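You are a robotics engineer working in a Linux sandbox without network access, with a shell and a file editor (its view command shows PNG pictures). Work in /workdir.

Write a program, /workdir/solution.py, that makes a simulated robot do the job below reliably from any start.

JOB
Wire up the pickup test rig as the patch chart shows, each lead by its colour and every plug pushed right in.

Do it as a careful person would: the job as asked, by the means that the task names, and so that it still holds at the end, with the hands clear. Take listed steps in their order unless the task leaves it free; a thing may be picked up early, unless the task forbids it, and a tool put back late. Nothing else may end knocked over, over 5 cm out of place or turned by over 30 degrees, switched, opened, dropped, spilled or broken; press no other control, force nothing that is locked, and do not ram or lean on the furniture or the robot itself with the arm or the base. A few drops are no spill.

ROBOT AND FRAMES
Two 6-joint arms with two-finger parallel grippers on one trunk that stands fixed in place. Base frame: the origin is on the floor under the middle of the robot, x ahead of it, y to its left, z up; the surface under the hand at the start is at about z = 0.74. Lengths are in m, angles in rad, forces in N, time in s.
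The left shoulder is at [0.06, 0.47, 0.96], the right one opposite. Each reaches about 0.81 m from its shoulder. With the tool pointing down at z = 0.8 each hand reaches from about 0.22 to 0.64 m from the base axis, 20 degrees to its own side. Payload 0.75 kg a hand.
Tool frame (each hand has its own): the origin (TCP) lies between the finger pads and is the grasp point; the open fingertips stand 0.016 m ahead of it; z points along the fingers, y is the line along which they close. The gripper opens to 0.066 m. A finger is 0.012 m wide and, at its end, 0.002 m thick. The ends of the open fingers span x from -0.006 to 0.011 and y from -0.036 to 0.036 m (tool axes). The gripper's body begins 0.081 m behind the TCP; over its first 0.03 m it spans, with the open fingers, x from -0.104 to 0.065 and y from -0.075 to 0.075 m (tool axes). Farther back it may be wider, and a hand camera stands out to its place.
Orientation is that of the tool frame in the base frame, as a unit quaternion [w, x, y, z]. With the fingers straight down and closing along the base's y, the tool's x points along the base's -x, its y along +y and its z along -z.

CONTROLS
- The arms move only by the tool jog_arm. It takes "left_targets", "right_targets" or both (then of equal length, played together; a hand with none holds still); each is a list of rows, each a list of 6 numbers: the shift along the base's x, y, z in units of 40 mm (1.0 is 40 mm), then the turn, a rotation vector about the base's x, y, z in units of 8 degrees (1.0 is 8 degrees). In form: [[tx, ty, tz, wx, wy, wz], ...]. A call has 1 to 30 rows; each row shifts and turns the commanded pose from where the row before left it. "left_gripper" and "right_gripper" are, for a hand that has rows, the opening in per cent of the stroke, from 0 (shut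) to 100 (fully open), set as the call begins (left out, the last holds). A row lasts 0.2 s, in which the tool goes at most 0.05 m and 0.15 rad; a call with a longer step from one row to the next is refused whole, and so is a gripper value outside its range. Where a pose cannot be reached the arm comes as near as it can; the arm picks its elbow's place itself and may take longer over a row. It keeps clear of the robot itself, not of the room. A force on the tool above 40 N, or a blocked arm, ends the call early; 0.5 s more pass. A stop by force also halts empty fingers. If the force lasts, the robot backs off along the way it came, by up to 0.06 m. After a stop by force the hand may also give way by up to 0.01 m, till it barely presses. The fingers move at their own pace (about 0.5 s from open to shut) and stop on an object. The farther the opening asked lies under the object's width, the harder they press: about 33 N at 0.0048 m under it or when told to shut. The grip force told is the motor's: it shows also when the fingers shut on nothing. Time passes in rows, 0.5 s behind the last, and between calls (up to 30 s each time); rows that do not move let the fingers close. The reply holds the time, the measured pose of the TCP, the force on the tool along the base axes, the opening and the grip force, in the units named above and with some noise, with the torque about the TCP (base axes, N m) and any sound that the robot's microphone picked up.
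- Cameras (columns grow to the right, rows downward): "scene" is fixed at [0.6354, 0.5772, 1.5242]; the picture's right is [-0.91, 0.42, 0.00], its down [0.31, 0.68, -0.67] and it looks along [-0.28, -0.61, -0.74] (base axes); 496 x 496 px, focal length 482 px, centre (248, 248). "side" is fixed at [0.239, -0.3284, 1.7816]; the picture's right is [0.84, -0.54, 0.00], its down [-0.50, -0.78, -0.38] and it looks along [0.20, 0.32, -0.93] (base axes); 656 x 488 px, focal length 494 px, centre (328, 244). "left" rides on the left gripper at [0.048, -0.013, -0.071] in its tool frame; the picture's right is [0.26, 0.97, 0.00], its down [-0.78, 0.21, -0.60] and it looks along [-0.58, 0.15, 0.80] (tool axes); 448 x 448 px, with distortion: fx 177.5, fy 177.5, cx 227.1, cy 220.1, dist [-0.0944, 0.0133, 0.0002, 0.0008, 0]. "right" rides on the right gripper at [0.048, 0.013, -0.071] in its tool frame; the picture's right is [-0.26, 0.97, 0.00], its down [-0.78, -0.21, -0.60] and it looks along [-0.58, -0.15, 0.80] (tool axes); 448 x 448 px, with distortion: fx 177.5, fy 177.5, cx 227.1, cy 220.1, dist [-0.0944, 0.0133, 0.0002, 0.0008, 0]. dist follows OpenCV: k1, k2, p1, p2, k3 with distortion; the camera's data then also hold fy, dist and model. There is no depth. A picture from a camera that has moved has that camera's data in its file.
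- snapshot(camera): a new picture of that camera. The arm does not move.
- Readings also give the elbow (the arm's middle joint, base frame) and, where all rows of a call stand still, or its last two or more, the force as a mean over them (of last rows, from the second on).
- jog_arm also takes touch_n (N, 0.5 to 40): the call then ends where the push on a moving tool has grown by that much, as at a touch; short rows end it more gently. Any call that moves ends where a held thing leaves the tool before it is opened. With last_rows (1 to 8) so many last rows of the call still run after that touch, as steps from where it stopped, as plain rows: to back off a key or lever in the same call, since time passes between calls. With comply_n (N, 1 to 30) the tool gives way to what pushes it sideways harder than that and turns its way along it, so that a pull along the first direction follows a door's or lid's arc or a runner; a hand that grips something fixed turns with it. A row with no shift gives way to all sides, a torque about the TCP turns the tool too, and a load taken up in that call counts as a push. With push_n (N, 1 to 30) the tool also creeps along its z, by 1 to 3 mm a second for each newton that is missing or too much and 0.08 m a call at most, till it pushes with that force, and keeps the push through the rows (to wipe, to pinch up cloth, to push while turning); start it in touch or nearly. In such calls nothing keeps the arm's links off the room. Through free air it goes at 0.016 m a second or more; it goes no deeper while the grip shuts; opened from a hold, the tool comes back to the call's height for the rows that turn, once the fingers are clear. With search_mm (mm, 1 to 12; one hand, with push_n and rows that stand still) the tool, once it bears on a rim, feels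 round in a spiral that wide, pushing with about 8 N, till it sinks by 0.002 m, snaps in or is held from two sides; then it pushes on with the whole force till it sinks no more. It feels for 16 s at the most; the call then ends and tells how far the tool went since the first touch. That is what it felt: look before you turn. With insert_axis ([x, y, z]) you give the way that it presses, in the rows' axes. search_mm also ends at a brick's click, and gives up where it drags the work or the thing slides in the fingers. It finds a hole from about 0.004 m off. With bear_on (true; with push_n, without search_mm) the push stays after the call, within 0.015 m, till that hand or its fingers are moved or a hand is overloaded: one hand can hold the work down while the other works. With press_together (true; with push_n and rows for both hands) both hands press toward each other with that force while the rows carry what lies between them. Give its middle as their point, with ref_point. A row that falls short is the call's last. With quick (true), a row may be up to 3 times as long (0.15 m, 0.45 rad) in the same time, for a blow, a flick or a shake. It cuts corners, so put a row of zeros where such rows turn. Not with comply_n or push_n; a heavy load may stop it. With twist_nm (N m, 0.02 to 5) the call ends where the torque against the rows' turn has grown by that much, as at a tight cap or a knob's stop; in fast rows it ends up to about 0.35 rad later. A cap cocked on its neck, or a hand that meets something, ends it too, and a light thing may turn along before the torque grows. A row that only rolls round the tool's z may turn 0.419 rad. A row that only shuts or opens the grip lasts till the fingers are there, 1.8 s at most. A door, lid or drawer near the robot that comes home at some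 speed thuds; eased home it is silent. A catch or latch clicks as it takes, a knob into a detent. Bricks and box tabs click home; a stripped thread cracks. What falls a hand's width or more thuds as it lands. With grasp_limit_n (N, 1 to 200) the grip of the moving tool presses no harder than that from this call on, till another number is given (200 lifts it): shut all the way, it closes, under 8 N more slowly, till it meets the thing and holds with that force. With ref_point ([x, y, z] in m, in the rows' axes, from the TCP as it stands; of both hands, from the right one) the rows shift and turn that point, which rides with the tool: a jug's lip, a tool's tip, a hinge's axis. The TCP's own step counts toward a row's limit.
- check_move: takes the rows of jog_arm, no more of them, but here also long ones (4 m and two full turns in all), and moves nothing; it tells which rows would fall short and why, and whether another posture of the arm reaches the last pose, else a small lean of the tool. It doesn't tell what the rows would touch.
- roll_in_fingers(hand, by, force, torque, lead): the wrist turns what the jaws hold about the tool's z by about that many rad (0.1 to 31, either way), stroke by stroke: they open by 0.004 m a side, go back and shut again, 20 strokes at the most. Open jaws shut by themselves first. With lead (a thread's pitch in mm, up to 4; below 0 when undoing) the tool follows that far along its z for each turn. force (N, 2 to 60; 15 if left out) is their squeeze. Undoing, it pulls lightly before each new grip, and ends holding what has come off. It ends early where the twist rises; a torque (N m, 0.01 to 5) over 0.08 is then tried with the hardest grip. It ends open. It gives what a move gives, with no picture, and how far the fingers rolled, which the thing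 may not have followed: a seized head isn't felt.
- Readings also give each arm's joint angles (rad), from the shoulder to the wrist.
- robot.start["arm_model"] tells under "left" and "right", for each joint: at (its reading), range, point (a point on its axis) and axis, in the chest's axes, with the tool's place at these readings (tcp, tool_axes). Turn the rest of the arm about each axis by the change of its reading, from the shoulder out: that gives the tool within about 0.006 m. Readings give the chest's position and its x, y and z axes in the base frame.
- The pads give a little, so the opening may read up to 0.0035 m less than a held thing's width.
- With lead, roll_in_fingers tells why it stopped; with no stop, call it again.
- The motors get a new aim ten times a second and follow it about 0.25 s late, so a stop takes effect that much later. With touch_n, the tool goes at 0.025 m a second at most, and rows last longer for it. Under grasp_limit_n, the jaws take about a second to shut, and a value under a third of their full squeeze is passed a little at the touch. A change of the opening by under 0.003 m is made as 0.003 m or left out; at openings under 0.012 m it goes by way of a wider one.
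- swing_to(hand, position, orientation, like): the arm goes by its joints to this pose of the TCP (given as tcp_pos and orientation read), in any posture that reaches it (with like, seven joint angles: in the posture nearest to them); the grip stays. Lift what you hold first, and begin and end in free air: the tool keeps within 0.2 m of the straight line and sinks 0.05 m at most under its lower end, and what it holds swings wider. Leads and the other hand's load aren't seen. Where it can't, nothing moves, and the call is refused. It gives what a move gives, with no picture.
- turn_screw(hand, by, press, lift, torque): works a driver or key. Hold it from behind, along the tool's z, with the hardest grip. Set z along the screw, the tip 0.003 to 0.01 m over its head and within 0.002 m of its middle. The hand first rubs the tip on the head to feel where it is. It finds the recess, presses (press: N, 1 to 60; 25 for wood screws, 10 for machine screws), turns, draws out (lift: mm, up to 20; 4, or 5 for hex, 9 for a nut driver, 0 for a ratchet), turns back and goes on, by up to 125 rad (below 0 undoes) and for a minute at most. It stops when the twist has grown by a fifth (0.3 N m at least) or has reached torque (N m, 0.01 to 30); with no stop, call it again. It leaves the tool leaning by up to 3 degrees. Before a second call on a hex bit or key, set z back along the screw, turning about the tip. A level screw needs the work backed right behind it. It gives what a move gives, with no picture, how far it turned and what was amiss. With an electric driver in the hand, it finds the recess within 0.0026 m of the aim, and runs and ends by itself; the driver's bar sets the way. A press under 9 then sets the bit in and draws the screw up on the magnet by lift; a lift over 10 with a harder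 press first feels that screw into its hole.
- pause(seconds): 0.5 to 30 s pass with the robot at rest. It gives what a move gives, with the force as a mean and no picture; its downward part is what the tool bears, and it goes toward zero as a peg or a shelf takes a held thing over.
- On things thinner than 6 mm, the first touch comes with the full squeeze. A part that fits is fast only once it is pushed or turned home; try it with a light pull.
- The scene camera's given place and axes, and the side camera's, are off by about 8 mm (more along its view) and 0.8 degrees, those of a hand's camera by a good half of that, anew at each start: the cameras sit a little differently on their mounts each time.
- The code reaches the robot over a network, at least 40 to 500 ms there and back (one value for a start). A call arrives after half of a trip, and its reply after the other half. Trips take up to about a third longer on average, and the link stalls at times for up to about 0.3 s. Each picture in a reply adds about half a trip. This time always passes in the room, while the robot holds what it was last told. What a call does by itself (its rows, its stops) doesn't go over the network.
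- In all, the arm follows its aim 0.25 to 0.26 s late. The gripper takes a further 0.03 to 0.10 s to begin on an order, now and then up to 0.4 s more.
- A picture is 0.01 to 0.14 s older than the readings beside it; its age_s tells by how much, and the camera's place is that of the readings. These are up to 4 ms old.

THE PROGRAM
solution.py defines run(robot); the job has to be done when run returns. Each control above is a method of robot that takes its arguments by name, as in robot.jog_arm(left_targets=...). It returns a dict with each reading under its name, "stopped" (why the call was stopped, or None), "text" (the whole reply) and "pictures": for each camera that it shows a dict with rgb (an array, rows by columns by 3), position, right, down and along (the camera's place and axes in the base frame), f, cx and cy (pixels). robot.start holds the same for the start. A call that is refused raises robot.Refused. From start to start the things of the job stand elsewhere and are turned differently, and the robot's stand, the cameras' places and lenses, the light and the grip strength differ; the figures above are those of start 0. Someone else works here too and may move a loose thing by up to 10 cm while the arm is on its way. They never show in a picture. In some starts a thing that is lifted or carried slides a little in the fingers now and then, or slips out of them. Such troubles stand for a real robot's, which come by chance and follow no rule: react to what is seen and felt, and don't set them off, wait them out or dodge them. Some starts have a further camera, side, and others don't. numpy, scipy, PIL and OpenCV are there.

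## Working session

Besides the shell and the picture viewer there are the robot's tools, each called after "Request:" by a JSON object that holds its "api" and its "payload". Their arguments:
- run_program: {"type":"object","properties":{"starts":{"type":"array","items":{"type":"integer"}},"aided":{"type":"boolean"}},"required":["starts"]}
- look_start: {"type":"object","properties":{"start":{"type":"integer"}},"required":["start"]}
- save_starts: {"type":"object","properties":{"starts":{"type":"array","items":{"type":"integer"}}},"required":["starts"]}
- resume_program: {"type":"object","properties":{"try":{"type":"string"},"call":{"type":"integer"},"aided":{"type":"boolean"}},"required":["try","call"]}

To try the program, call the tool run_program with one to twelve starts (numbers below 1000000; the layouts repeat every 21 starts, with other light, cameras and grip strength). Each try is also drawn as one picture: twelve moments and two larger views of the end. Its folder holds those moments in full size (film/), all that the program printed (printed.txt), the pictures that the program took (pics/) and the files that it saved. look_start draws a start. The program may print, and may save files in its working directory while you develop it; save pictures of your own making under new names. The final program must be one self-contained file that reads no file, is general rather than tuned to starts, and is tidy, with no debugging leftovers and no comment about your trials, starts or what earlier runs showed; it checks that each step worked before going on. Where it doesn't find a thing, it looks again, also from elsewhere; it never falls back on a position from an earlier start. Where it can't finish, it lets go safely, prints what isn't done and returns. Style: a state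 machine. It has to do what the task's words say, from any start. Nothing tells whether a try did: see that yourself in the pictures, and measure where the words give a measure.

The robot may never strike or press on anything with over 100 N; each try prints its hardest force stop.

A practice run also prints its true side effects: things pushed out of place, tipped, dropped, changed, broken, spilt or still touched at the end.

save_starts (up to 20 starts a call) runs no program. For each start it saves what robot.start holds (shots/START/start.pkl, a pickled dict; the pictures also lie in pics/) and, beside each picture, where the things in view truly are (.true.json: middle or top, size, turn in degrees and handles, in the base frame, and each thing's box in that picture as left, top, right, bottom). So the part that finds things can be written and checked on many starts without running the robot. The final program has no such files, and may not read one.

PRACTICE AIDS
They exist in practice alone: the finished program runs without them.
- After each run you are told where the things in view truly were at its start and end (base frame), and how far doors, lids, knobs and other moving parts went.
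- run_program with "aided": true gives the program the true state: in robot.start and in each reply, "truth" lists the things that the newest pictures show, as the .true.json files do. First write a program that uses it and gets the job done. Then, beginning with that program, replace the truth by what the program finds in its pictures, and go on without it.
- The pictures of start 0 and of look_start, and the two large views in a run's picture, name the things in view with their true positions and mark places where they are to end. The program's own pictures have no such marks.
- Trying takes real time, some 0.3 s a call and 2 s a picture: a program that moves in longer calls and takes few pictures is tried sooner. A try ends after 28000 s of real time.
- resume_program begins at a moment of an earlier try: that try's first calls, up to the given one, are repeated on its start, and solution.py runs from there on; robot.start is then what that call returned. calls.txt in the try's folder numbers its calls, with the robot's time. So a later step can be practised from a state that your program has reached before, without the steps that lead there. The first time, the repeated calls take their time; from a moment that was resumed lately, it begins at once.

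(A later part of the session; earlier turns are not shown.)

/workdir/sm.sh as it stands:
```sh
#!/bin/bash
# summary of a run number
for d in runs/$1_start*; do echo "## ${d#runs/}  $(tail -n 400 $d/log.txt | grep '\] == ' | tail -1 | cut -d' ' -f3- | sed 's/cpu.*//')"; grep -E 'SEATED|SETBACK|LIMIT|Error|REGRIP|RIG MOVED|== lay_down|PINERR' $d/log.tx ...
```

```bash
cd /workdir && cat src/b_panel.py src/f_chart.py ld.py; ls runs | tail -30
```

```text
# ---------------------------------------------------------------- the rig
# Panel frame: origin in the middle of the rig's top, x to its back, y to its left.

SOCKETS = {
    "SWITCH 1": (-0.034, 0.164), "SWITCH 2": (-0.034, 0.126), "SWITCH 3": (-0.034, 0.088),
    "SWITCH OUT": (-0.034, 0.044), "VOLUME IN": (-0.034, -0.008), "VOLUME OUT": (-0.034, -0.052),
    "TONE IN": (-0.034, -0.108), "TONE OUT": (-0.034, -0.152),
    "NECK": (0.028, 0.140), "MIDDLE": (0.028, 0.050), "BRIDGE": (0.028, -0.040), "METER": (0.028, -0.140),
}
RING_RADIUS = 0.0091
FRAME_X = (-0.08985, -0.0163)
FRAME_Y = ((0.0221, 0.1838), (-0.0759, 0.0138), (-0.1838, -0.08415))
LABEL_WIDTHS = {"1": 0.007, "2": 0.007, "3": 0.007, "OUT": 0.030, "IN": 0.014,
                "NECK": 0.041, "MIDDLE": 0.049, "BRIDGE": 0.049, "METER": 0.049}
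TITLES = (("SWITCH", 0.156, 0.046, 0.008), ("VOLUME", -0.014, 0.045, 0.008), ("TONE", -0.112, 0.044, 0.011))
TRIMMERS = ((-0.076, -0.058), (-0.076, -0.159))
RIG_HALF = np.array([0.095, 0.198])
RIG_HEIGHT = 0.042


def draw_print(step):
    """The panel's white print, as plane_grid lays out 0.3 by 0.48 m about its middle."""
    fine = 0.0002
    image = np.zeros((1500, 2400), np.uint8)

    def pixel(x, y):
        return int(round((0.24 - y) / fine)), int(round((0.15 - x) / fine))

    labels = [(text, -0.0762, y, width, height) for text, y, width, height in TITLES]
    for name, (x, y) in SOCKETS.items():
        cv2.circle(image, pixel(x, y), int(RING_RADIUS / fine), 255, 5)
        text = name.split()[-1]
        labels.append((text, x - 0.0178, y, LABEL_WIDTHS[text], 0.0105))
    for y0, y1 in FRAME_Y:
        cv2.rectangle(image, pixel(FRAME_X[0], y0), pixel(FRAME_X[1], y1), 255, 4)
    for text, x, y, width, height in labels:
        glyphs = cv2.putText(np.zeros((60, 400), np.uint8), text, (5, 50), 0, 1.6, 255, 6)
        left, top, w, h = cv2.boundingRect(glyphs)
        glyphs = cv2.resize(glyphs[top:top + h, left:left + w], (int(width / fine), int(height / fine)))
        left, top = pixel(x + height / 2, y + width / 2)
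        image[top:top + glyphs.shape[0], left:left + glyphs.shape[1]] |= glyphs
    image = cv2.resize(image, None, fx=fine / step, fy=fine / step, interpolation=cv2.INTER_AREA)
    return cv2.GaussianBlur(image.astype(np.float32) / 255, (0, 0), 1.2)


def print_lines():
    """Points on the printed rings and frames, and the direction across the line at each."""
    angles = np.arange(-10, 11) * np.pi / 12
    spokes = np.c_[np.cos(angles), np.sin(angles), 0 * angles]
    lines = [(np.r_[centre, 0] + RING_RADIUS * spoke, spoke) for centre in SOCKETS.values() for spoke in spokes]
    for y0, y1 in FRAME_Y:
        lines += [((x, y, 0), (1, 0, 0)) for x in FRAME_X for y in np.arange(y0 + 0.006, y1 - 0.005, 0.005)]
        lines += [((x, y, 0), (0, 1, 0)) for y in (y0, y1) for x in np.linspace(-0.084, -0.022, 13)]
    return np.array(lines).transpose(1, 0, 2)


PRINT_FINE, PRINT_COARSE = draw_print(0.001), draw_print(0.002)
PRINT_MARGIN = cv2.dilate((PRINT_FINE > 0.1).astype(np.uint8), np.ones((4, 4), np.uint8))
LINE_POINTS, LINE_NORMALS = print_lines()


def whiteness(rgb):
    return np.log(rgb.astype(np.float32).min(-1) + 20)


def thin_white(rgb, width):
    image = cv2.morphologyEx(whiteness(rgb), cv2.MORPH_TOPHAT, np.ones((width, width), np.uint8))
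    return cv2.GaussianBlur(np.minimum(image, 0.7), (0, 0), 1.0)


def search_panel(camera, z):
    """The likeliest places and turns of the rig in a picture, best first."""
    grid = plane_grid(0.2, 0.85, -0.55, 0.4, z, 0.002)
    image = thin_white(camera.sample(grid), 7)
    rows, columns = PRINT_COARSE.shape
    window = np.zeros_like(PRINT_COARSE)
    window[53:123, 24:216] = 1
    guesses = []
    for angle in np.arange(-36, 36.1, 1.5):
        turn = cv2.getRotationMatrix2D((columns / 2, rows / 2), angle, 1)
        mask, template = (cv2.warpAffine(a, turn, (columns, rows)) for a in (window, PRINT_COARSE))
        template = (template - (template * mask).sum() / mask.sum()) * mask
        match = cv2.matchTemplate(image, template, cv2.TM_CCORR) / (template ** 2).sum()
        i, j = np.unravel_index(match.argmax(), match.shape)
        guesses.append((match[i, j], np.r_[grid[i + rows // 2, j + columns // 2], rad(angle)]))
    return [pose for _, pose in sorted(guesses, key=lambda guess: -guess[0])]


def match_labels(camera, reach):
    """Finds patches of the print within reach millimetres; returns panel points and their pixels."""
    grid = plane_grid(-0.1495, 0.1495, -0.2395, 0.2395, 0, 0.001)
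    image = thin_white(camera.sample(grid), 11)
    spots = [(x - 0.006, y) for x, y in SOCKETS.values()]
    spots += [(-0.076, y) for y in (0.16, 0.02, -0.02, -0.07, -0.11, -0.16)]
    points, pixels = [], []
    for x, y in spots:
        i, j = int((0.15 - x) * 1000), int((0.24 - y) * 1000)
        if not camera.sees(grid[i, j], 10):
            continue
        area = image[i - 20 - reach:i + 21 + reach, j - 24 - reach:j + 25 + reach]
        match = cv2.matchTemplate(area, PRINT_FINE[i - 20:i + 21, j - 24:j + 25], cv2.TM_CCOEFF_NORMED)
        a, b = np.unravel_index(match.argmax(), match.shape)
        if match[a, b] > 0.5 and min(a, b) > 0 and max(a, b) < 2 * reach:
            points.append(grid[i, j])
            pixels.append(camera.project(grid[i + a - reach, j + b - reach]))
    return np.array(points), np.array(pixels)


def match_lines(camera, reach):
    """Finds the printed lines within reach millimetres; returns panel points, pixels and normals."""
    image = cv2.GaussianBlur(whiteness(camera.rgb), (0, 0), 0.6)
    pixels = camera.project(LINE_POINTS)
    along = unit(camera.project(LINE_POINTS + np.cross(LINE_NORMALS, UP) * 1e-4) - pixels)
    across = along[:, ::-1] * [1, -1]
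    per_mm = 10 * abs(((camera.project(LINE_POINTS + LINE_NORMALS * 1e-4) - pixels) * across).sum(1))
    steps = np.linspace(-1, 1, 17) * np.maximum(reach * per_mm, 1.2)[:, None]
    flank = np.maximum(1.6, 1.1 * per_mm)[:, None]

    def profile(offsets):
        spots = pixels[:, None] + offsets[..., None] * across[:, None]
        return sum(map_coordinates(image, (spots + k * along[:, None]).T[::-1], order=1).T for k in (-1, 0, 1)) / 3

    middle, left, right = profile(steps), profile(steps - flank), profile(steps + flank)
    ridge = middle - (left + right) / 2
    rows, best = np.arange(len(ridge)), ridge.argmax(1).clip(1, 15)
    a, b, c = (ridge[rows, best + k] for k in (-1, 0, 1))
    good = camera.sees(LINE_POINTS, 6) & (per_mm > 0.35) & (b >= a) & (b >= c)
    good &= (middle - np.maximum(left, right))[rows, best] > 0.05
    offsets = steps[rows, best] + (steps[:, 1] - steps[:, 0]) * (a - c) / (2 * (a - 2 * b + c) - 1e-9)
    return LINE_POINTS[good], (pixels + offsets[:, None] * across)[good], across[good]


def track_panel(camera, reaches, spread):
    """Corrects a camera given in the panel frame; returns it with the fit's information, or None."""
    change, zero, spread = np.zeros(6), np.zeros(6), np.repeat(spread, 3)
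    for reach in reaches:
        points, pixels = match_labels(camera.moved(change), reach)
        if len(points) < 3:
            return None
        scales = np.maximum(reach * np.array([1.5, 1, 1, 0.5, 0.5, 0.25, 0.25, 0.15]), 1)
        change = robust_fit(lambda x: (camera.moved(x).project(points) - pixels).ravel(), change, zero, spread, scales)[0]
    for reach in (4, 3, 2, 1.5):
        points, pixels, across = match_lines(camera.moved(change), reach)
        if len(points) < 45:
            return None
        change, errors, information = robust_fit(lambda x: ((camera.moved(x).project(points) - pixels) * across).sum(1),
                                                 change, zero, spread, [reach / 2, reach / 3, reach / 3])
    if (abs(errors) < 0.5).mean() < 0.85:
        return None
    return camera.moved(change), information


# ---------------------------------------------------------------- the chart
# It shows the panel a little enlarged on a leaning board, with a dot of the lead's colour on each socket.

CHART_SCALE, CHART_LEAN, CHART_MIDDLE_HEIGHT = 1.036, rad(60), 0.14
CHART_DOTS = CHART_SCALE * np.array([(*place, 0) for place in SOCKETS.values()])


def coloured_dots(view):
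    """The colours and the pixels of the round coloured spots in a view."""
    colours, pixels = [], []
    for colour in HUES:
        image = cv2.GaussianBlur(view.colour_map(colour), (0, 0), 1.6)
        peaks = np.argwhere((image == cv2.dilate(image, np.ones((7, 7), np.uint8))) & (image > 0.4))
        colours += [colour] * len(peaks)
        pixels += list(peaks[:, ::-1])
    return colours, np.array(pixels, float).reshape(-1, 2)


def read_wiring(view, table):
    """Each lead's two sockets and the chart's place and axes, or None where the view does not show them all."""
    camera = view.camera
    colours, pixels = coloured_dots(view)
    if len(pixels) < 2 * len(HUES):
        return None
    marks = np.ones(camera.rgb.shape[:2], np.uint8)
    marks[tuple(pixels.astype(int).T[::-1])] = 0
    nearness = np.exp(-(cv2.distanceTransform(marks, cv2.DIST_L2, 5) / 5) ** 2)
    places = plane_grid(0.55, 0.95, -0.45, 0.35, table + CHART_MIDDLE_HEIGHT, 0.006).reshape(-1, 1, 3)
    guesses = []
    for yaw in rad(np.arange(-40, 41, 4)):
        axes = rot_z(yaw) @ rot_y(-CHART_LEAN)
        scores = camera.sample(places + CHART_DOTS @ axes.T, nearness).sum(1)
        guesses.append((scores.max(), places[scores.argmax(), 0], axes))
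    _, place, axes = max(guesses, key=lambda guess: guess[0])

    def offsets(change):
        dots = camera.project(place + change[:3] + CHART_DOTS @ (rot(change[3:]) @ axes).T)
        return dots[:, None] - pixels

    def nearest(change):
        every = offsets(change)
        return every[np.arange(len(every)), norm(every, axis=2).argmin(1)].ravel()

    change = robust_fit(nearest, np.zeros(6), np.zeros(6), [0.02] * 3 + [0.1] * 3, (4, 3, 2, 2, 1.5, 1.5))[0]
    wiring = {}
    for name, distances in zip(SOCKETS, norm(offsets(change), axis=2)):
        wiring.setdefault(colours[distances.argmin()] if distances.min() < 3 else "white", []).append(name)
    if len(wiring) != len(HUES) + 1 or any(len(names) != 2 for names in wiring.values()):
        return None
    return wiring, place + change[:3], rot(change[3:]) @ axes


import sys,types,pickle,glob,numpy as np,cv2
src=''.join(open(f).read() for f in sorted(glob.glob('/workdir/src/[a-z]_*.py')))
S=types.ModuleType('sol');sys.modules['sol']=S;exec(compile(src,'sol','exec'),S.__dict__)
globals().update({k:v for k,v in S.__dict__.items() if not k.startswith('__')})
np.set_printoptions(precision=4,suppress=True,linewidth=200)
def view(f):
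    d=pickle.load(open(f,'rb'));c=Camera(d['picture'],d['place'],d['axes']);c.extra=d;return c
def calls(run):
    f=open(run+'/calls.pkl','rb');o=[]
    while 1:
        try:o.append(pickle.load(f))
        except EOFError:return o
def V(f,room=None):
    c=view(f);c.fingers=c.extra['fingers'];return View(c,room or c.extra['room'])
def VN(run,n): return V(glob.glob(f'/workdir/runs/{run}/views/{n:04d}*.pkl')[0])
008_start0
009_start0
010_start0
011_start0
012_start0
013_start0
014_start0
015_start0
016_start0
017_start0
018_start0
019_start0
020_start0
021_start0
022_start0
023_start0
023_start1
023_start4
024_start0
024_start1
024_start4
024_start5
024_start8
024_start9
025_start0
025_start1
025_start4
025_start5
025_start8
025_start9
```

View /workdir/start0/pics/000_scene.png

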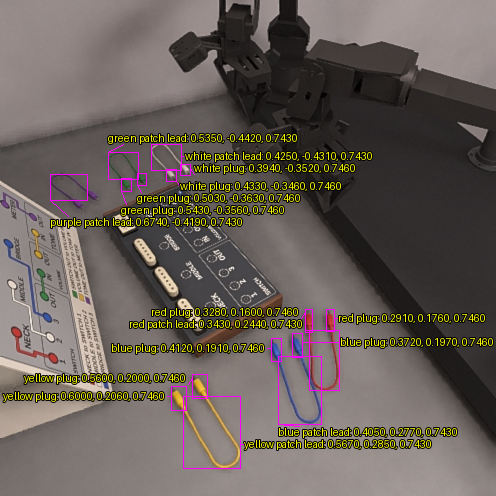

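```bash
cd /workdir && ls runs/025_start1/views runs/023_start0/views | tr '\n' ' '; cat mont.py crop.py; ./sm.sh 025; ./sm.sh 024; ./sm.sh 023
```

```text
runs/023_start0/views: 0037_None_chart.pkl 0037_None_chart.png 0039_None_survey.pkl 0039_None_survey.png 0041_None_survey.pkl 0041_None_survey.png 0044_None_survey.pkl 0044_None_survey.png 0046_None_survey.pkl 0046_None_survey.png 0048_red_wide.pkl 0048_red_wide.png 0050_red_side.pkl 0050_red_side.png 0052_red_before.pkl 0052_red_before.png 0057_red_shut.pkl 0057_red_shut.png 0061_red_hover.pkl 0061_red_hover.png 0078_red_seated.pkl 0078_red_seated.png 0079_scene.png 0081_red_wide.pkl 0081_red_wide.png 0083_red_close.pkl 0083_red_close.png 0086_red_side.pkl 0086_red_side.png 0088_red_before.pkl 0088_red_before.png 0093_red_shut.pkl 0093_red_shut.png 0096_red_hover.pkl 0096_red_hover.png 0149_red_wide.pkl 0149_red_wide.png 0151_red_close.pkl 0151_red_close.png 0153_red_side.pkl 0153_red_side.png 0155_red_before.pkl 0155_red_before.png 0160_red_shut.pkl 0160_red_shut.png 0163_red_hover.pkl 0163_red_hover.png  runs/025_start1/views: 0037_None_chart.pkl 0037_None_chart.png 0039_None_survey.pkl 0039_None_survey.png 0041_None_survey.pkl 0041_None_survey.png 0044_None_survey.pkl 0044_None_survey.png 0046_None_survey.pkl 0046_None_survey.png 0048_red_wide.pkl 0048_red_wide.png 0050_red_side.pkl 0050_red_side.png 0052_red_before.pkl 0052_red_before.png 0059_red_shut.pkl 0059_red_shut.png 0064_scene_way.png 0066_red_hover.pkl 0066_red_hover.png 0067_scene_hover.png 0100_scene.png 0102_red_wide.pkl 0102_red_wide.png 0104_red_close.pkl 0104_red_close.png 0108_red_wide.pkl 0108_red_wide.png 0110_red_wide.pkl 0110_red_wide.png 0112_red_close.pkl 0112_red_close.png 0116_red_wide.pkl 0116_red_wide.png 0118_red_wide.pkl 0118_red_wide.png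 0120_red_close.pkl 0120_red_close.png 0124_red_wide.pkl 0124_red_wide.png 0126_red_wide.pkl 0126_red_wide.png 0128_red_close.pkl 0128_red_close.png 0132_red_wide.pkl 0132_red_wide.png 0134_red_wide.pkl 0134_red_wide.png 0136_red_close.pkl 0136_red_close.png import sys, cv2, numpy as np
def mont(files, out, cols=2, scale=1.0, size=None):
    ims=[cv2.imread(f) if isinstance(f,str) else f for f in files]
    ims=[cv2.resize(i,None,fx=scale,fy=scale,interpolation=cv2.INTER_CUBIC if scale>1 else cv2.INTER_AREA) for i in ims]
    h=max(i.shape[0] for i in ims); w=max(i.shape[1] for i in ims)
    rows=(len(ims)+cols-1)//cols
    M=np.zeros((rows*h,cols*w,3),np.uint8)
    for k,i in enumerate(ims):
        M[(k//cols)*h:(k//cols)*h+i.shape[0],(k%cols)*w:(k%cols)*w+i.shape[1]]=i
        if isinstance(files[k],str):
            cv2.putText(M,'/'.join(files[k].split('/')[-3:]).replace('/pics','').replace('.png',''),((k%cols)*w+3,(k//cols)*h+12),0,0.42,(0,255,255),1)
    cv2.imwrite(out,M)
if __name__=='__main__':
    mont(sys.argv[4:],sys.argv[1],int(sys.argv[2]),float(sys.argv[3]))
import sys,cv2,glob
from mont import mont
out,cols,sc,x0,y0,x1,y1=sys.argv[1],int(sys.argv[2]),float(sys.argv[3]),*map(int,sys.argv[4:8])
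mont([cv2.imread(f)[y0:y1,x0:x1] for f in sys.argv[8:]],out,cols,sc)
## 025_start0  recover red SWITCH 1 left t 242.2 real 290 
[72] pinl(-0.6,0.1)x 1 [88] OK:NECK# 1 [97] !found no way to take the plug [103] !found no way to take the plug [109] !found no way to take the plug [117] !found no way to take the plug [125] !found no way to take the plug 
## 025_start1  recover red SWITCH 1 left t 239.1 real 324 
[79] pinl(3.5,0.1)x 1 [97] OK:NECK# 1 [104] !found no way to take the plug [112] !found no way to take the plug [120] !found no way to take the plug [128] !found no way to take the plug [136] !found no way to take the plug 
## 025_start4  recover red SWITCH 1 left t 303.1 real 413 
[87] pinl(-0.6,0.5)x 1 [100] !stopped in row 11 (left hand): the held thing left th [131] pinl(-0.4,-0.1)x 1 [143] OK:NECK# 2 [150] !found no way to take the plug [156] !found no way to take the plug [162] !found no way to take the plug [168] !found no way to take the plug 
## 025_start5  feel red SWITCH 1 left t 559.5 real 839 
[71] pinl(-0.2,0.5)x 1 [83] OK:NECK# 1 [125] pinl(-2.1,0.1)x 3 [136] !stopped in row 10 (left hand): the held thing left th [177] pinl(-4.1,-0.2)x 3 [193] REGRIP 0.0 [193] !the plug slipped out of the fingers [219] pinl(-2.5,0.3)x 1 [239] REGRIP 0.0 [239] !the plug slipped out of the fingers [266] pinl(2.9,0.1)x 2 [277] !stopped in row 12 (left hand): the held thing left th [299] REAL TIME LIMIT 
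## 025_start8  push red SWITCH 1 left t 489.1 real 832 
[76] pinl(-2.8,0.2)x 1 [89] !FORCE [133] pinl(-2.6,-0.1)x 3 [148] !stopped in row 11 (left hand): the held thing left th [180] pinl(-0.1,0.4)x 1 [191] !FORCE [221] pinl(0.,-0.4)x 1 [237] OK:NECK# 4 [314] pinl(3.2,0.5)x 12 [319] REAL TIME LIMIT 
## 025_start9  recover red SWITCH 1 left t 244.2 real 296 
[69] pinl(-0.2,0.3)x 1 [85] OK:NECK# 1 [92] !found no way to take the plug [100] !found no way to take the plug [108] !found no way to take the plug [116] !found no way to take the plug [124] !found no way to take the plug 
## 024_start0  recover red SWITCH 1 left t 248.9 real 236 
[71] pinl(-1.5,0.3)x 1 [84] SEATED NECK True -1.3 0.83 [97] !found no way to take the plug [103] !found no way to take the plug [109] !found no way to take the plug [115] !found no way to take the plug [121] !found no way to take the plug 
## 024_start1  recover red SWITCH 1 left t 323.8 real 340 
[78] pinl(1.6,0.1)x 2 [90] SEATED NECK True -1.0 0.86 [119] !did not find the plug [143] !did not find the plug [167] !did not find the plug [191] !did not find the plug [217] !did not find the plug 
## 024_start4  feel red SWITCH 1 left t 444.7 real 598 
[82] pinl(0.4,-0.2)x 1 [92] SEATED NECK True -1.2 0.85 [105] !found no way to take the plug [124] !FORCE [143] !FORCE [216] !the pin did not find the socket [275] REAL TIME LIMIT 
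## 024_start5  recover red SWITCH 1 left t 261.5 real 240 
[70] pinl(-0.8,0.5)x 1 [85] SEATED NECK True -0.6 0.74 [90] !found no way to take the plug [96] !found no way to take the plug [102] !found no way to take the plug [108] !found no way to take the plug [114] !found no way to take the plug 
## 024_start8  recover red SWITCH 1 left t 244.5 real 260 
[84] pinl(-1.4,-0.6)x 3 [99] SEATED NECK True -1.0 0.95 [110] !found no way to take the plug [116] !found no way to take the plug [122] !found no way to take the plug [128] !found no way to take the plug [134] !found no way to take the plug 
## 024_start9  recover red NECK left t 207.4 real 212 
[67] pinl(-0.7,2.9)x 1 [81] !FORCE [87] !found no way to take the plug [93] !found no way to take the plug [99] !found no way to take the plug [105] !found no way to take the plug 
## 023_start0  aim red NECK right t 342.2 real 563 
[65] PINERR left [1.4 0.2 0. ] learnt [0. 0. 0.] [78] SEATED SWITCH 1 True -0.3 0.97 [142] !the pin did not find the socket [143] lay [170] REAL TIME LIMIT 
## 023_start1  aim red NECK left t 278.2 real 407 
[66] PINERR left [ 0.5 -0.7  0. ] learnt [0. 0. 0.] [81] SEATED SWITCH 1 True 0.9 0.91 [91] !the plug is not where it was [99] !the plug is not where it was [118] lay [175] REAL TIME LIMIT 
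## 023_start4  recover red NECK left t 252.9 real 362 
[80] PINERR left [0.6 0.1 0. ] learnt [0. 0. 0.] [92] SEATED SWITCH 1 True -0.2 0.97 [106] lay [115] !found no way to take the plug [123] !the plug is not where it was [129] !found no way to take the plug 
```

```bash
cd /workdir && python3 mont.py /tmp/m.png 3 1.0 runs/025_start1/views/0064_scene_way.png runs/025_start1/views/0067_scene_hover.png runs/025_start1/views/0100_scene.png runs/023_start0/views/0079_scene.png runs/023_start0/views/0081_red_wide.png runs/025_start1/views/0102_red_wide.png
```

```text
(no output)
```

View /tmp/m.png

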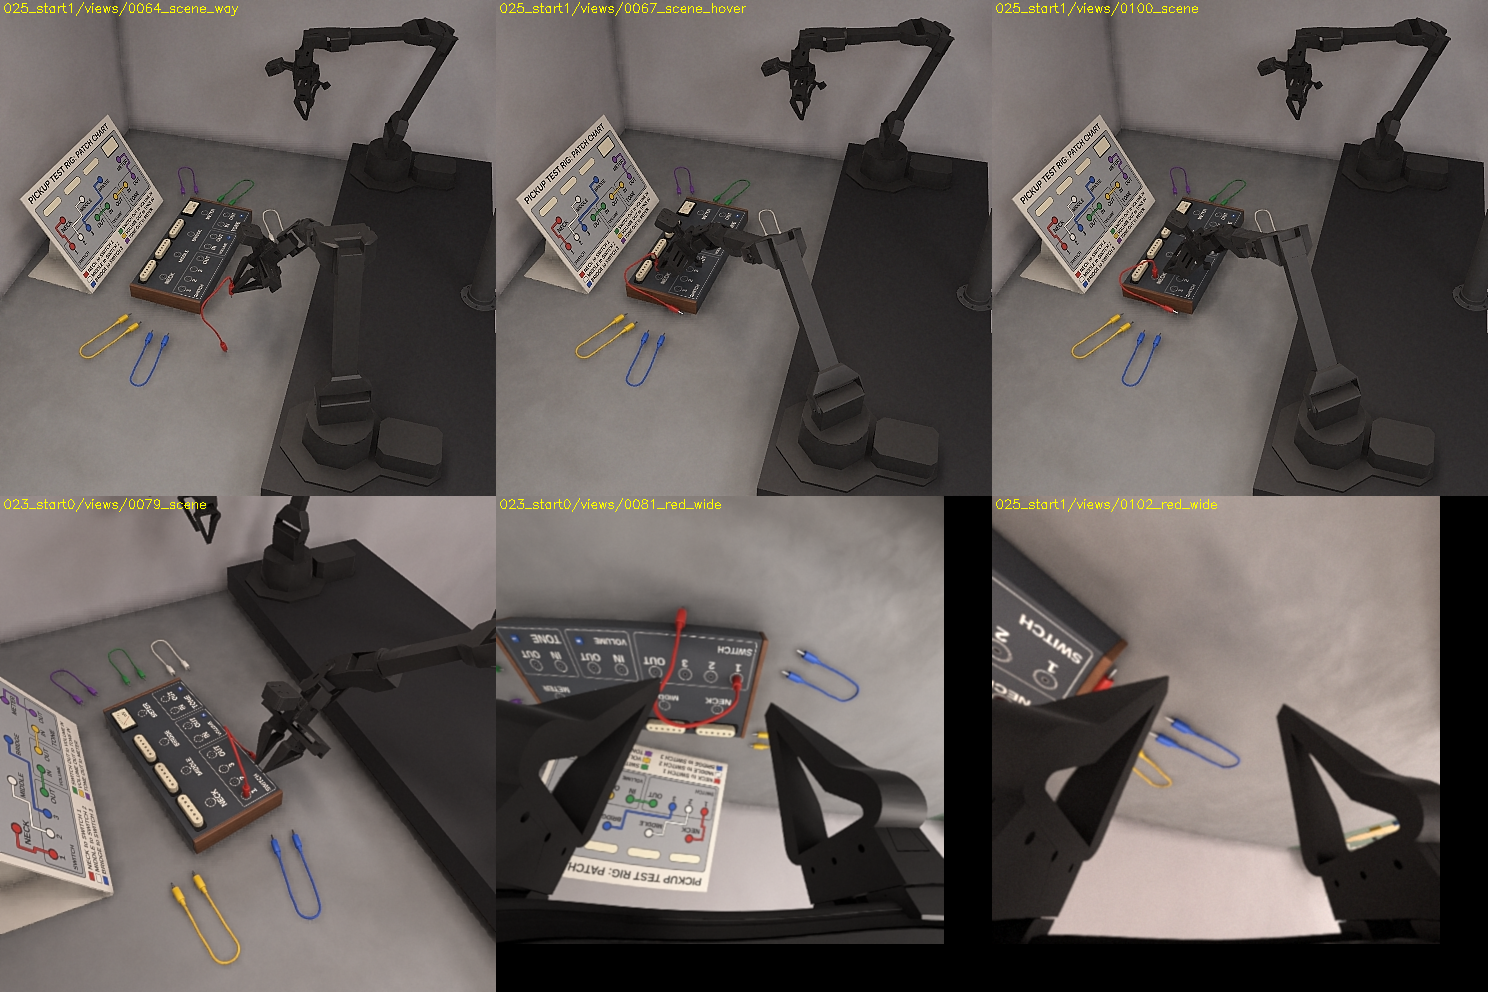

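```bash
cd /workdir && for r in 024_start0 024_start1 024_start5 024_start8 024_start9; do echo "## $r"; grep -E '\] (push|peck|PINERR|way|SEATED|SETBACK)' runs/$r/log.txt | head -26 | cut -c1-130; done; ls runs/024_start0; python3 -c "import mujoco" ; python3 -c "import numba"; which gcc g++ cc; nproc
```

```text
## 024_start0
[58] way 0.0 yaw 0 [ 1.    0.76  1.38 -1.04  0.93  1.82]
[68] peck [0. 0. 0.] 2 miss [-0.2 -0.6  0.2] at [ 0.3  0.1 -1. ]
[69] push 4 0 at [-1.   0.2 -2.5] rot [-0.5  0.1  0.6] [2.9, -3.0, 4.7] 0
[70] push 6 0 at [-1.4  0.5 -3.6] rot [-0.3  0.2  0.4] [2.0, -0.3, 6.7] 0
[71] push 8 0 at [-1.5  0.3 -4.9] rot [-0.6  0.2  0.4] [7.0, -6.8, 7.9] 0
[71] PINERR left [-1.5  0.3  0. ] learnt [0. 0. 0.] pecks 1
[72] push 7 0 at [-2.1  0.8 -7.4] rot [-0.1  0.2  0.1] [5.4, -4.7, 6.2] 0
[73] push 7.5 0 at [-1.9  0.8 -8. ] rot [ 0.   0.  -0.1] [2.2, -4.1, 8.7] 0
[74] push 11.0 0 at [-1.8  0.8 -8.7] rot [-0. -0. -0.] [1.3, 3.6, 13.2] 0
[75] push 14.5 0 at [-2.   0.9 -9. ] rot [-0.1  0.1  0.1] [4.8, -0.8, 15.9] 0
[76] push 18.0 0 at [-2.1  0.6 -9.9] rot [-0.5  0.4  0.3] [5.5, -4.3, 20.1] 0
[77] push 18.5 0 at [ -2.1   0.7 -10.1] rot [-0.3  0.5  0.1] [2.0, 3.9, 21.2] 0
[78] push 18.5 2 at [ -3.    0.7 -12.6] rot [ 0.1  2.3 -0. ] [3.0, 2.9, 18.8] 0
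[79] push 19.0 2 at [ -3.2   1.  -14.5] rot [ 0.2  2.4 -0. ] [1.3, 3.9, 20.8] 1
[80] push 20.0 2 at [ -3.3   0.9 -14.6] rot [0.  2.4 0.1] [1.1, 2.0, 22.4] 1
[81] push 6.333333333333333 2 at [ -1.8   0.4 -14.9] rot [ 0.8  1.4 -0.4] [-9.2, 12.0, 13.8] 1
[84] SEATED NECK True -1.3 0.83
[97] SETBACK red found no way to take the plug
[103] SETBACK red found no way to take the plug
[109] SETBACK red found no way to take the plug
[115] SETBACK red found no way to take the plug
[121] SETBACK red found no way to take the plug
## 024_start1
[60] way 0.0 yaw 0 [ 0.84  0.83  1.26 -1.01  0.64  1.47]
[73] peck [0. 0. 0.] 5 miss [ 1.3  0.3 -1. ] at [-1.  -1.1  0.3]
[74] push 4 0 at [-0.8 -0.8  0.2] rot [ 0.2 -0.3  0.4] [-2.9, 3.7, 7.3] 0
[76] peck [ 1.7 -0.   0. ] 6 miss [0.7 0.1 1.3] at [ 1.7 -0.5 -1.3]
[77] push 4 0 at [ 1.5  0.1 -3.4] rot [-0.2  0.   0.7] [-0.4, 0.5, 5.4] 0
[78] push 6 0 at [ 1.6  0.1 -4.5] rot [-0.1 -0.1  0.6] [-3.1, 1.1, 9.5] 0
[78] PINERR left [1.6 0.1 0. ] learnt [0. 0. 0.] pecks 2
[79] push 7 0 at [ 1.2  0.1 -7.2] rot [-0.   0.   0.4] [-0.5, -2.1, 10.5] 0
[80] push 7.5 0 at [ 1.4 -0.  -7.4] rot [ 0.2 -0.   0.1] [-5.2, 2.6, 13.9] 0
[81] push 11.0 0 at [ 1.5 -0.2 -7.7] rot [ 0.1 -0.1 -0.1] [-4.1, 1.6, 18.2] 0
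[82] push 14.5 0 at [ 1.5 -0.1 -7.7] rot [-0.1 -0.   0.1] [-3.7, 0.5, 20.1] 0
[83] push 18.0 0 at [ 0.7  0.1 -8.6] rot [-0.4  0.4  0.1] [3.2, -3.6, 19.9] 0
[84] push 18.5 0 at [ 0.4  0.  -9.3] rot [-0.8  0.3  0.5] [4.7, -6.0, 21.5] 0
[85] push 18.5 2 at [ -1.8   0.2 -14.2] rot [-0.1  2.6 -0.3] [-7.3, 6.2, 20.6] 1
[86] push 19.5 2 at [ -1.6   0.  -14.4] rot [-0.2  2.5 -0. ] [-11.7, 7.9, 26.2] 1
[87] push 6.166666666666667 2 at [  0.   -0.2 -14.9] rot [ 0.8  1.7 -0.5] [-22.9, 15.3, 17.9] 1
[90] SEATED NECK True -1.0 0.86
[119] SETBACK red did not find the plug
[143] SETBACK red did not find the plug
[167] SETBACK red did not find the plug
[191] SETBACK red did not find the plug
[217] SETBACK red did not find the plug
## 024_start5
[58] way 0.0 yaw 0 [ 0.94  0.85  1.23 -1.03  0.75  1.57]
[68] peck [0. 0. 0.] 2 miss [ 0.2 -0.4  1.2] at [-0.4  0.1 -2.5]
[69] push 4 0 at [-0.6  0.4 -3.8] rot [-0.   0.2  0.4] [3.8, -5.1, 5.0] 0
[70] push 6 0 at [-0.8  0.5 -5.6] rot [-0.1  0.1  0.1] [4.0, -4.7, 5.8] 0
[70] PINERR left [-0.8  0.5  0. ] learnt [0. 0. 0.] pecks 1
[71] push 7 0 at [-1.3  0.7 -7.8] rot [-0.5  0.3  0.4] [1.4, -1.4, 8.1] 0
[72] push 7.5 0 at [-1.1  0.4 -8.9] rot [-0.2  0.1  0.2] [-1.0, 3.0, 9.9] 0
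[73] push 8.0 0 at [-1.   0.3 -9.1] rot [-0.2 -0.   0.2] [0.3, -1.5, 11.2] 0
[74] push 11.5 0 at [ -1.3   0.6 -10.2] rot [-0.2  0.2  0.1] [0.2, -0.3, 12.4] 0
[75] push 12.0 0 at [ -1.2   0.5 -10.3] rot [-0.1  0.2  0. ] [-1.8, 2.9, 14.8] 0
[76] push 15.5 0 at [ -1.3   0.5 -10.7] rot [-0.3  0.2  0.2] [3.2, -2.6, 17.0] 0
[77] push 19.0 0 at [ -1.4   0.4 -10.7] rot [-0.4  0.2  0.3] [2.9, 1.5, 21.1] 0
[78] push 19.0 2 at [ -2.9   0.5 -12.6] rot [-0.2  2.3 -0.2] [1.4, 1.9, 18.9] 0
[79] push 19.5 2 at [ -2.9   0.6 -13.3] rot [-0.1  2.4 -0.2] [-0.3, 3.0, 20.3] 0
[80] push 19.5 -2 at [ -1.   -0.1 -15.9] rot [-0.5 -1.5  0.4] [5.0, -5.4, 19.4] 1
[81] push 20.5 -2 at [ -0.8  -0.  -15.9] rot [-0.5 -1.8  0.3] [1.0, 0.9, 21.3] 1
[82] push 6.5 -2 at [ -0.2   0.2 -16.1] rot [ 1.1 -2.6 -0.5] [-9.3, 10.8, 10.6] 1
[85] SEATED NECK True -0.6 0.74
[90] SETBACK red found no way to take the plug
[96] SETBACK red found no way to take the plug
[102] SETBACK red found no way to take the plug
[108] SETBACK red found no way to take the plug
[114] SETBACK red found no way to take the plug
## 024_start8
[59] way 0.05 yaw 7 [ 0.86  0.77  1.39 -1.11  0.63  1.61]
[70] peck [0. 0. 0.] 3 miss [ 0.7 -0.8 -0.3] at [-0.3  0.1 -1.7]
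[71] push 4 0 at [-0.4  0.2 -1.8] rot [-0.4 -0.5  0.5] [8.2, -8.8, 5.4] 0
[72] push 6 0 at [-1.   0.4 -1.7] rot [ 0.1 -0.3  0.1] [3.9, -1.9, 7.6] 0
[73] push 8 0 at [-1.2  0.3 -1.9] rot [-0.4 -0.   0.2] [11.2, -11.3, 8.3] 0
[78] peck [ 1.7 -0.   0. ] 7 miss [ 1.   0.1 -0.1] at [ 2.6 -0.6 -0.9]
[79] push 4 0 at [ 2.5 -0.5 -0.9] rot [-0.3 -0.4  0.4] [8.8, -10.3, 4.8] 0
[82] peck [-1.7  0.   0. ] 9 miss [0.5 0.5 0.2] at [-1.2 -0.8 -3.3]
[83] push 4 0 at [-1.4 -0.6 -4.8] rot [-0.3 -0.3  0.3] [7.4, -7.9, 3.9] 0
[84] push 6 0 at [-2.  -0.6 -5.4] rot [-0.7 -0.1  0.6] [4.4, -5.4, 7.5] 0
[84] PINERR left [-1.4 -0.6  0. ] learnt [0. 0. 0.] pecks 3
[85] push 7 0 at [-2.1 -0.5 -6.8] rot [-0.5  0.   0.2] [5.3, -6.5, 6.7] 0
[86] push 7.5 0 at [-2.2 -0.3 -7.8] rot [-0.3  0.1 -0. ] [4.1, -2.9, 8.4] 0
[87] push 8.0 0 at [-2.1 -0.4 -8.3] rot [-0.1 -0.  -0.2] [4.8, -5.6, 9.9] 0
[88] push 11.5 0 at [-2.2 -0.3 -8.2] rot [-0.   0.1 -0.1] [3.6, 0.4, 12.3] 0
[89] push 15.0 0 at [-2.3 -0.5 -8.3] rot [-0.4  0.2  0.3] [5.4, -3.4, 16.5] 0
[90] push 18.5 0 at [-2.6 -0.6 -8.6] rot [-0.5  0.2  0.4] [6.9, -6.1, 19.5] 0
[91] push 18.5 2 at [-3.3 -0.6 -8.8] rot [-0.2  2.1  0.1] [-0.1, 2.9, 19.2] 0
[92] push 18.5 -2 at [-2.  -0.7 -9.4] rot [-0.6 -1.6  0.5] [5.6, -2.6, 19.4] 0
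[93] push 18.5 4 at [ -4.   -0.4 -11.4] rot [ 0.3  4.5 -0.3] [-0.8, 4.4, 18.6] 0
[94] push 19.0 4 at [ -4.6  -0.3 -15.7] rot [ 0.5  4.8 -0.3] [-0.6, 1.7, 19.8] 1
[95] push 20.0 4 at [ -3.5  -0.8 -16.4] rot [-0.1  4.2  0.4] [-1.5, -1.5, 23.0] 1
[96] push 6.333333333333333 4 at [ -2.1  -0.8 -16.8] rot [ 1.1  3.8 -0.5] [-16.9, 13.5, 16.0] 1
[99] SEATED NECK True -1.0 0.95
[110] SETBACK red found no way to take the plug
[116] SETBACK red found no way to take the plug
## 024_start9
[54] way 0.05 yaw -8 [ 0.85  0.86  1.2  -0.98  0.64  1.42]
[64] peck [0. 0. 0.] 2 miss [ 0.6 -0.4 -0.2] at [ 0.8  1.4 -0.8]
[65] push 4 0 at [ 0.9  2.8 -1.4] rot [-0.  -0.1  0.8] [1.3, 1.7, 4.2] 0
[66] push 6 0 at [ 1.1  3.  -1.9] rot [0.  0.  0.5] [4.4, -5.3, 4.5] 0
[67] push 8 0 at [-0.7  2.9 -5.3] rot [-0.2  0.5  0.2] [3.9, -4.4, 6.8] 0
[67] PINERR left [-0.7  2.9  0. ] learnt [0. 0. 0.] pecks 1
[68] push 7 0 at [-0.5  2.8 -6.9] rot [-0.1 -0.1  0. ] [6.7, -8.6, 7.9] 0
[69] push 7.5 0 at [-0.5  3.  -7.1] rot [-0.1 -0.3  0. ] [8.4, -9.1, 9.0] 0
[70] push 11.0 0 at [-0.7  3.2 -7.1] rot [-0.  -0.2 -0.1] [4.4, -1.1, 13.2] 0
[71] push 14.5 0 at [-1.1  3.5 -7.3] rot [-0.1  0.   0.1] [10.7, -7.3, 14.8] 0
[72] push 18.0 0 at [-1.4  3.7 -7.4] rot [-0.5  0.2  0.1] [10.6, -7.8, 17.1] 0
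[73] push 18.0 2 at [-3.9  3.6 -8.9] rot [-0.5  2.8  0.3] [2.6, 1.2, 17.4] 0
[74] push 18.5 2 at [-3.6  3.2 -9. ] rot [-0.6  2.7  0.4] [-4.7, 5.3, 22.0] 0
[75] push 18.5 -2 at [ -1.3   3.2 -10.7] rot [ 0.1 -1.8  0.2] [4.8, -6.0, 19.0] 0
[76] push 19.0 -2 at [ -1.2   3.4 -10.7] rot [ 0.1 -2.   0.2] [5.5, -7.2, 20.5] 0
[77] push 19.0 4 at [ -4.    3.3 -13. ] rot [ 0.1  4.2 -0.1] [-3.6, 4.8, 18.9] 0
[78] push 19.5 4 at [ -4.2   3.5 -16.7] rot [ 0.3  4.5 -0.1] [-8.8, 6.6, 22.1] 1
[79] push 20.5 4 at [ -4.    3.2 -16.6] rot [ 0.2  4.5 -0.1] [-15.5, 12.2, 26.6] 1
[80] push 6.5 4 at [ -1.5   1.8 -17.3] rot [0.9 3.7 0.1] [-24.0, 17.6, 16.9] 1
[81] SETBACK red stopped in row 1 (left hand): the force on the tool passed its limit at 40 N (the readings are from after the sto
[87] SETBACK red found no way to take the plug
[93] SETBACK red found no way to take the plug
[99] SETBACK red found no way to take the plug
[105] SETBACK red found no way to take the plug
calls.pkl
calls.txt
ck
film
film.png
log.txt
pics
printed.txt
solution.py
views
2Traceback (most recent call last):
  File "<string>", line 1, in <module>
    import numba
ModuleNotFoundError: No module named 'numba'
which: no gcc in (/usr/local/sbin:/usr/local/bin:/usr/sbin:/usr/bin:/sbin:/bin)
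which: no g++ in (/usr/local/sbin:/usr/local/bin:/usr/sbin:/usr/bin:/sbin:/bin)
which: no cc in (/usr/local/sbin:/usr/local/bin:/usr/sbin:/usr/bin:/sbin:/bin)
```

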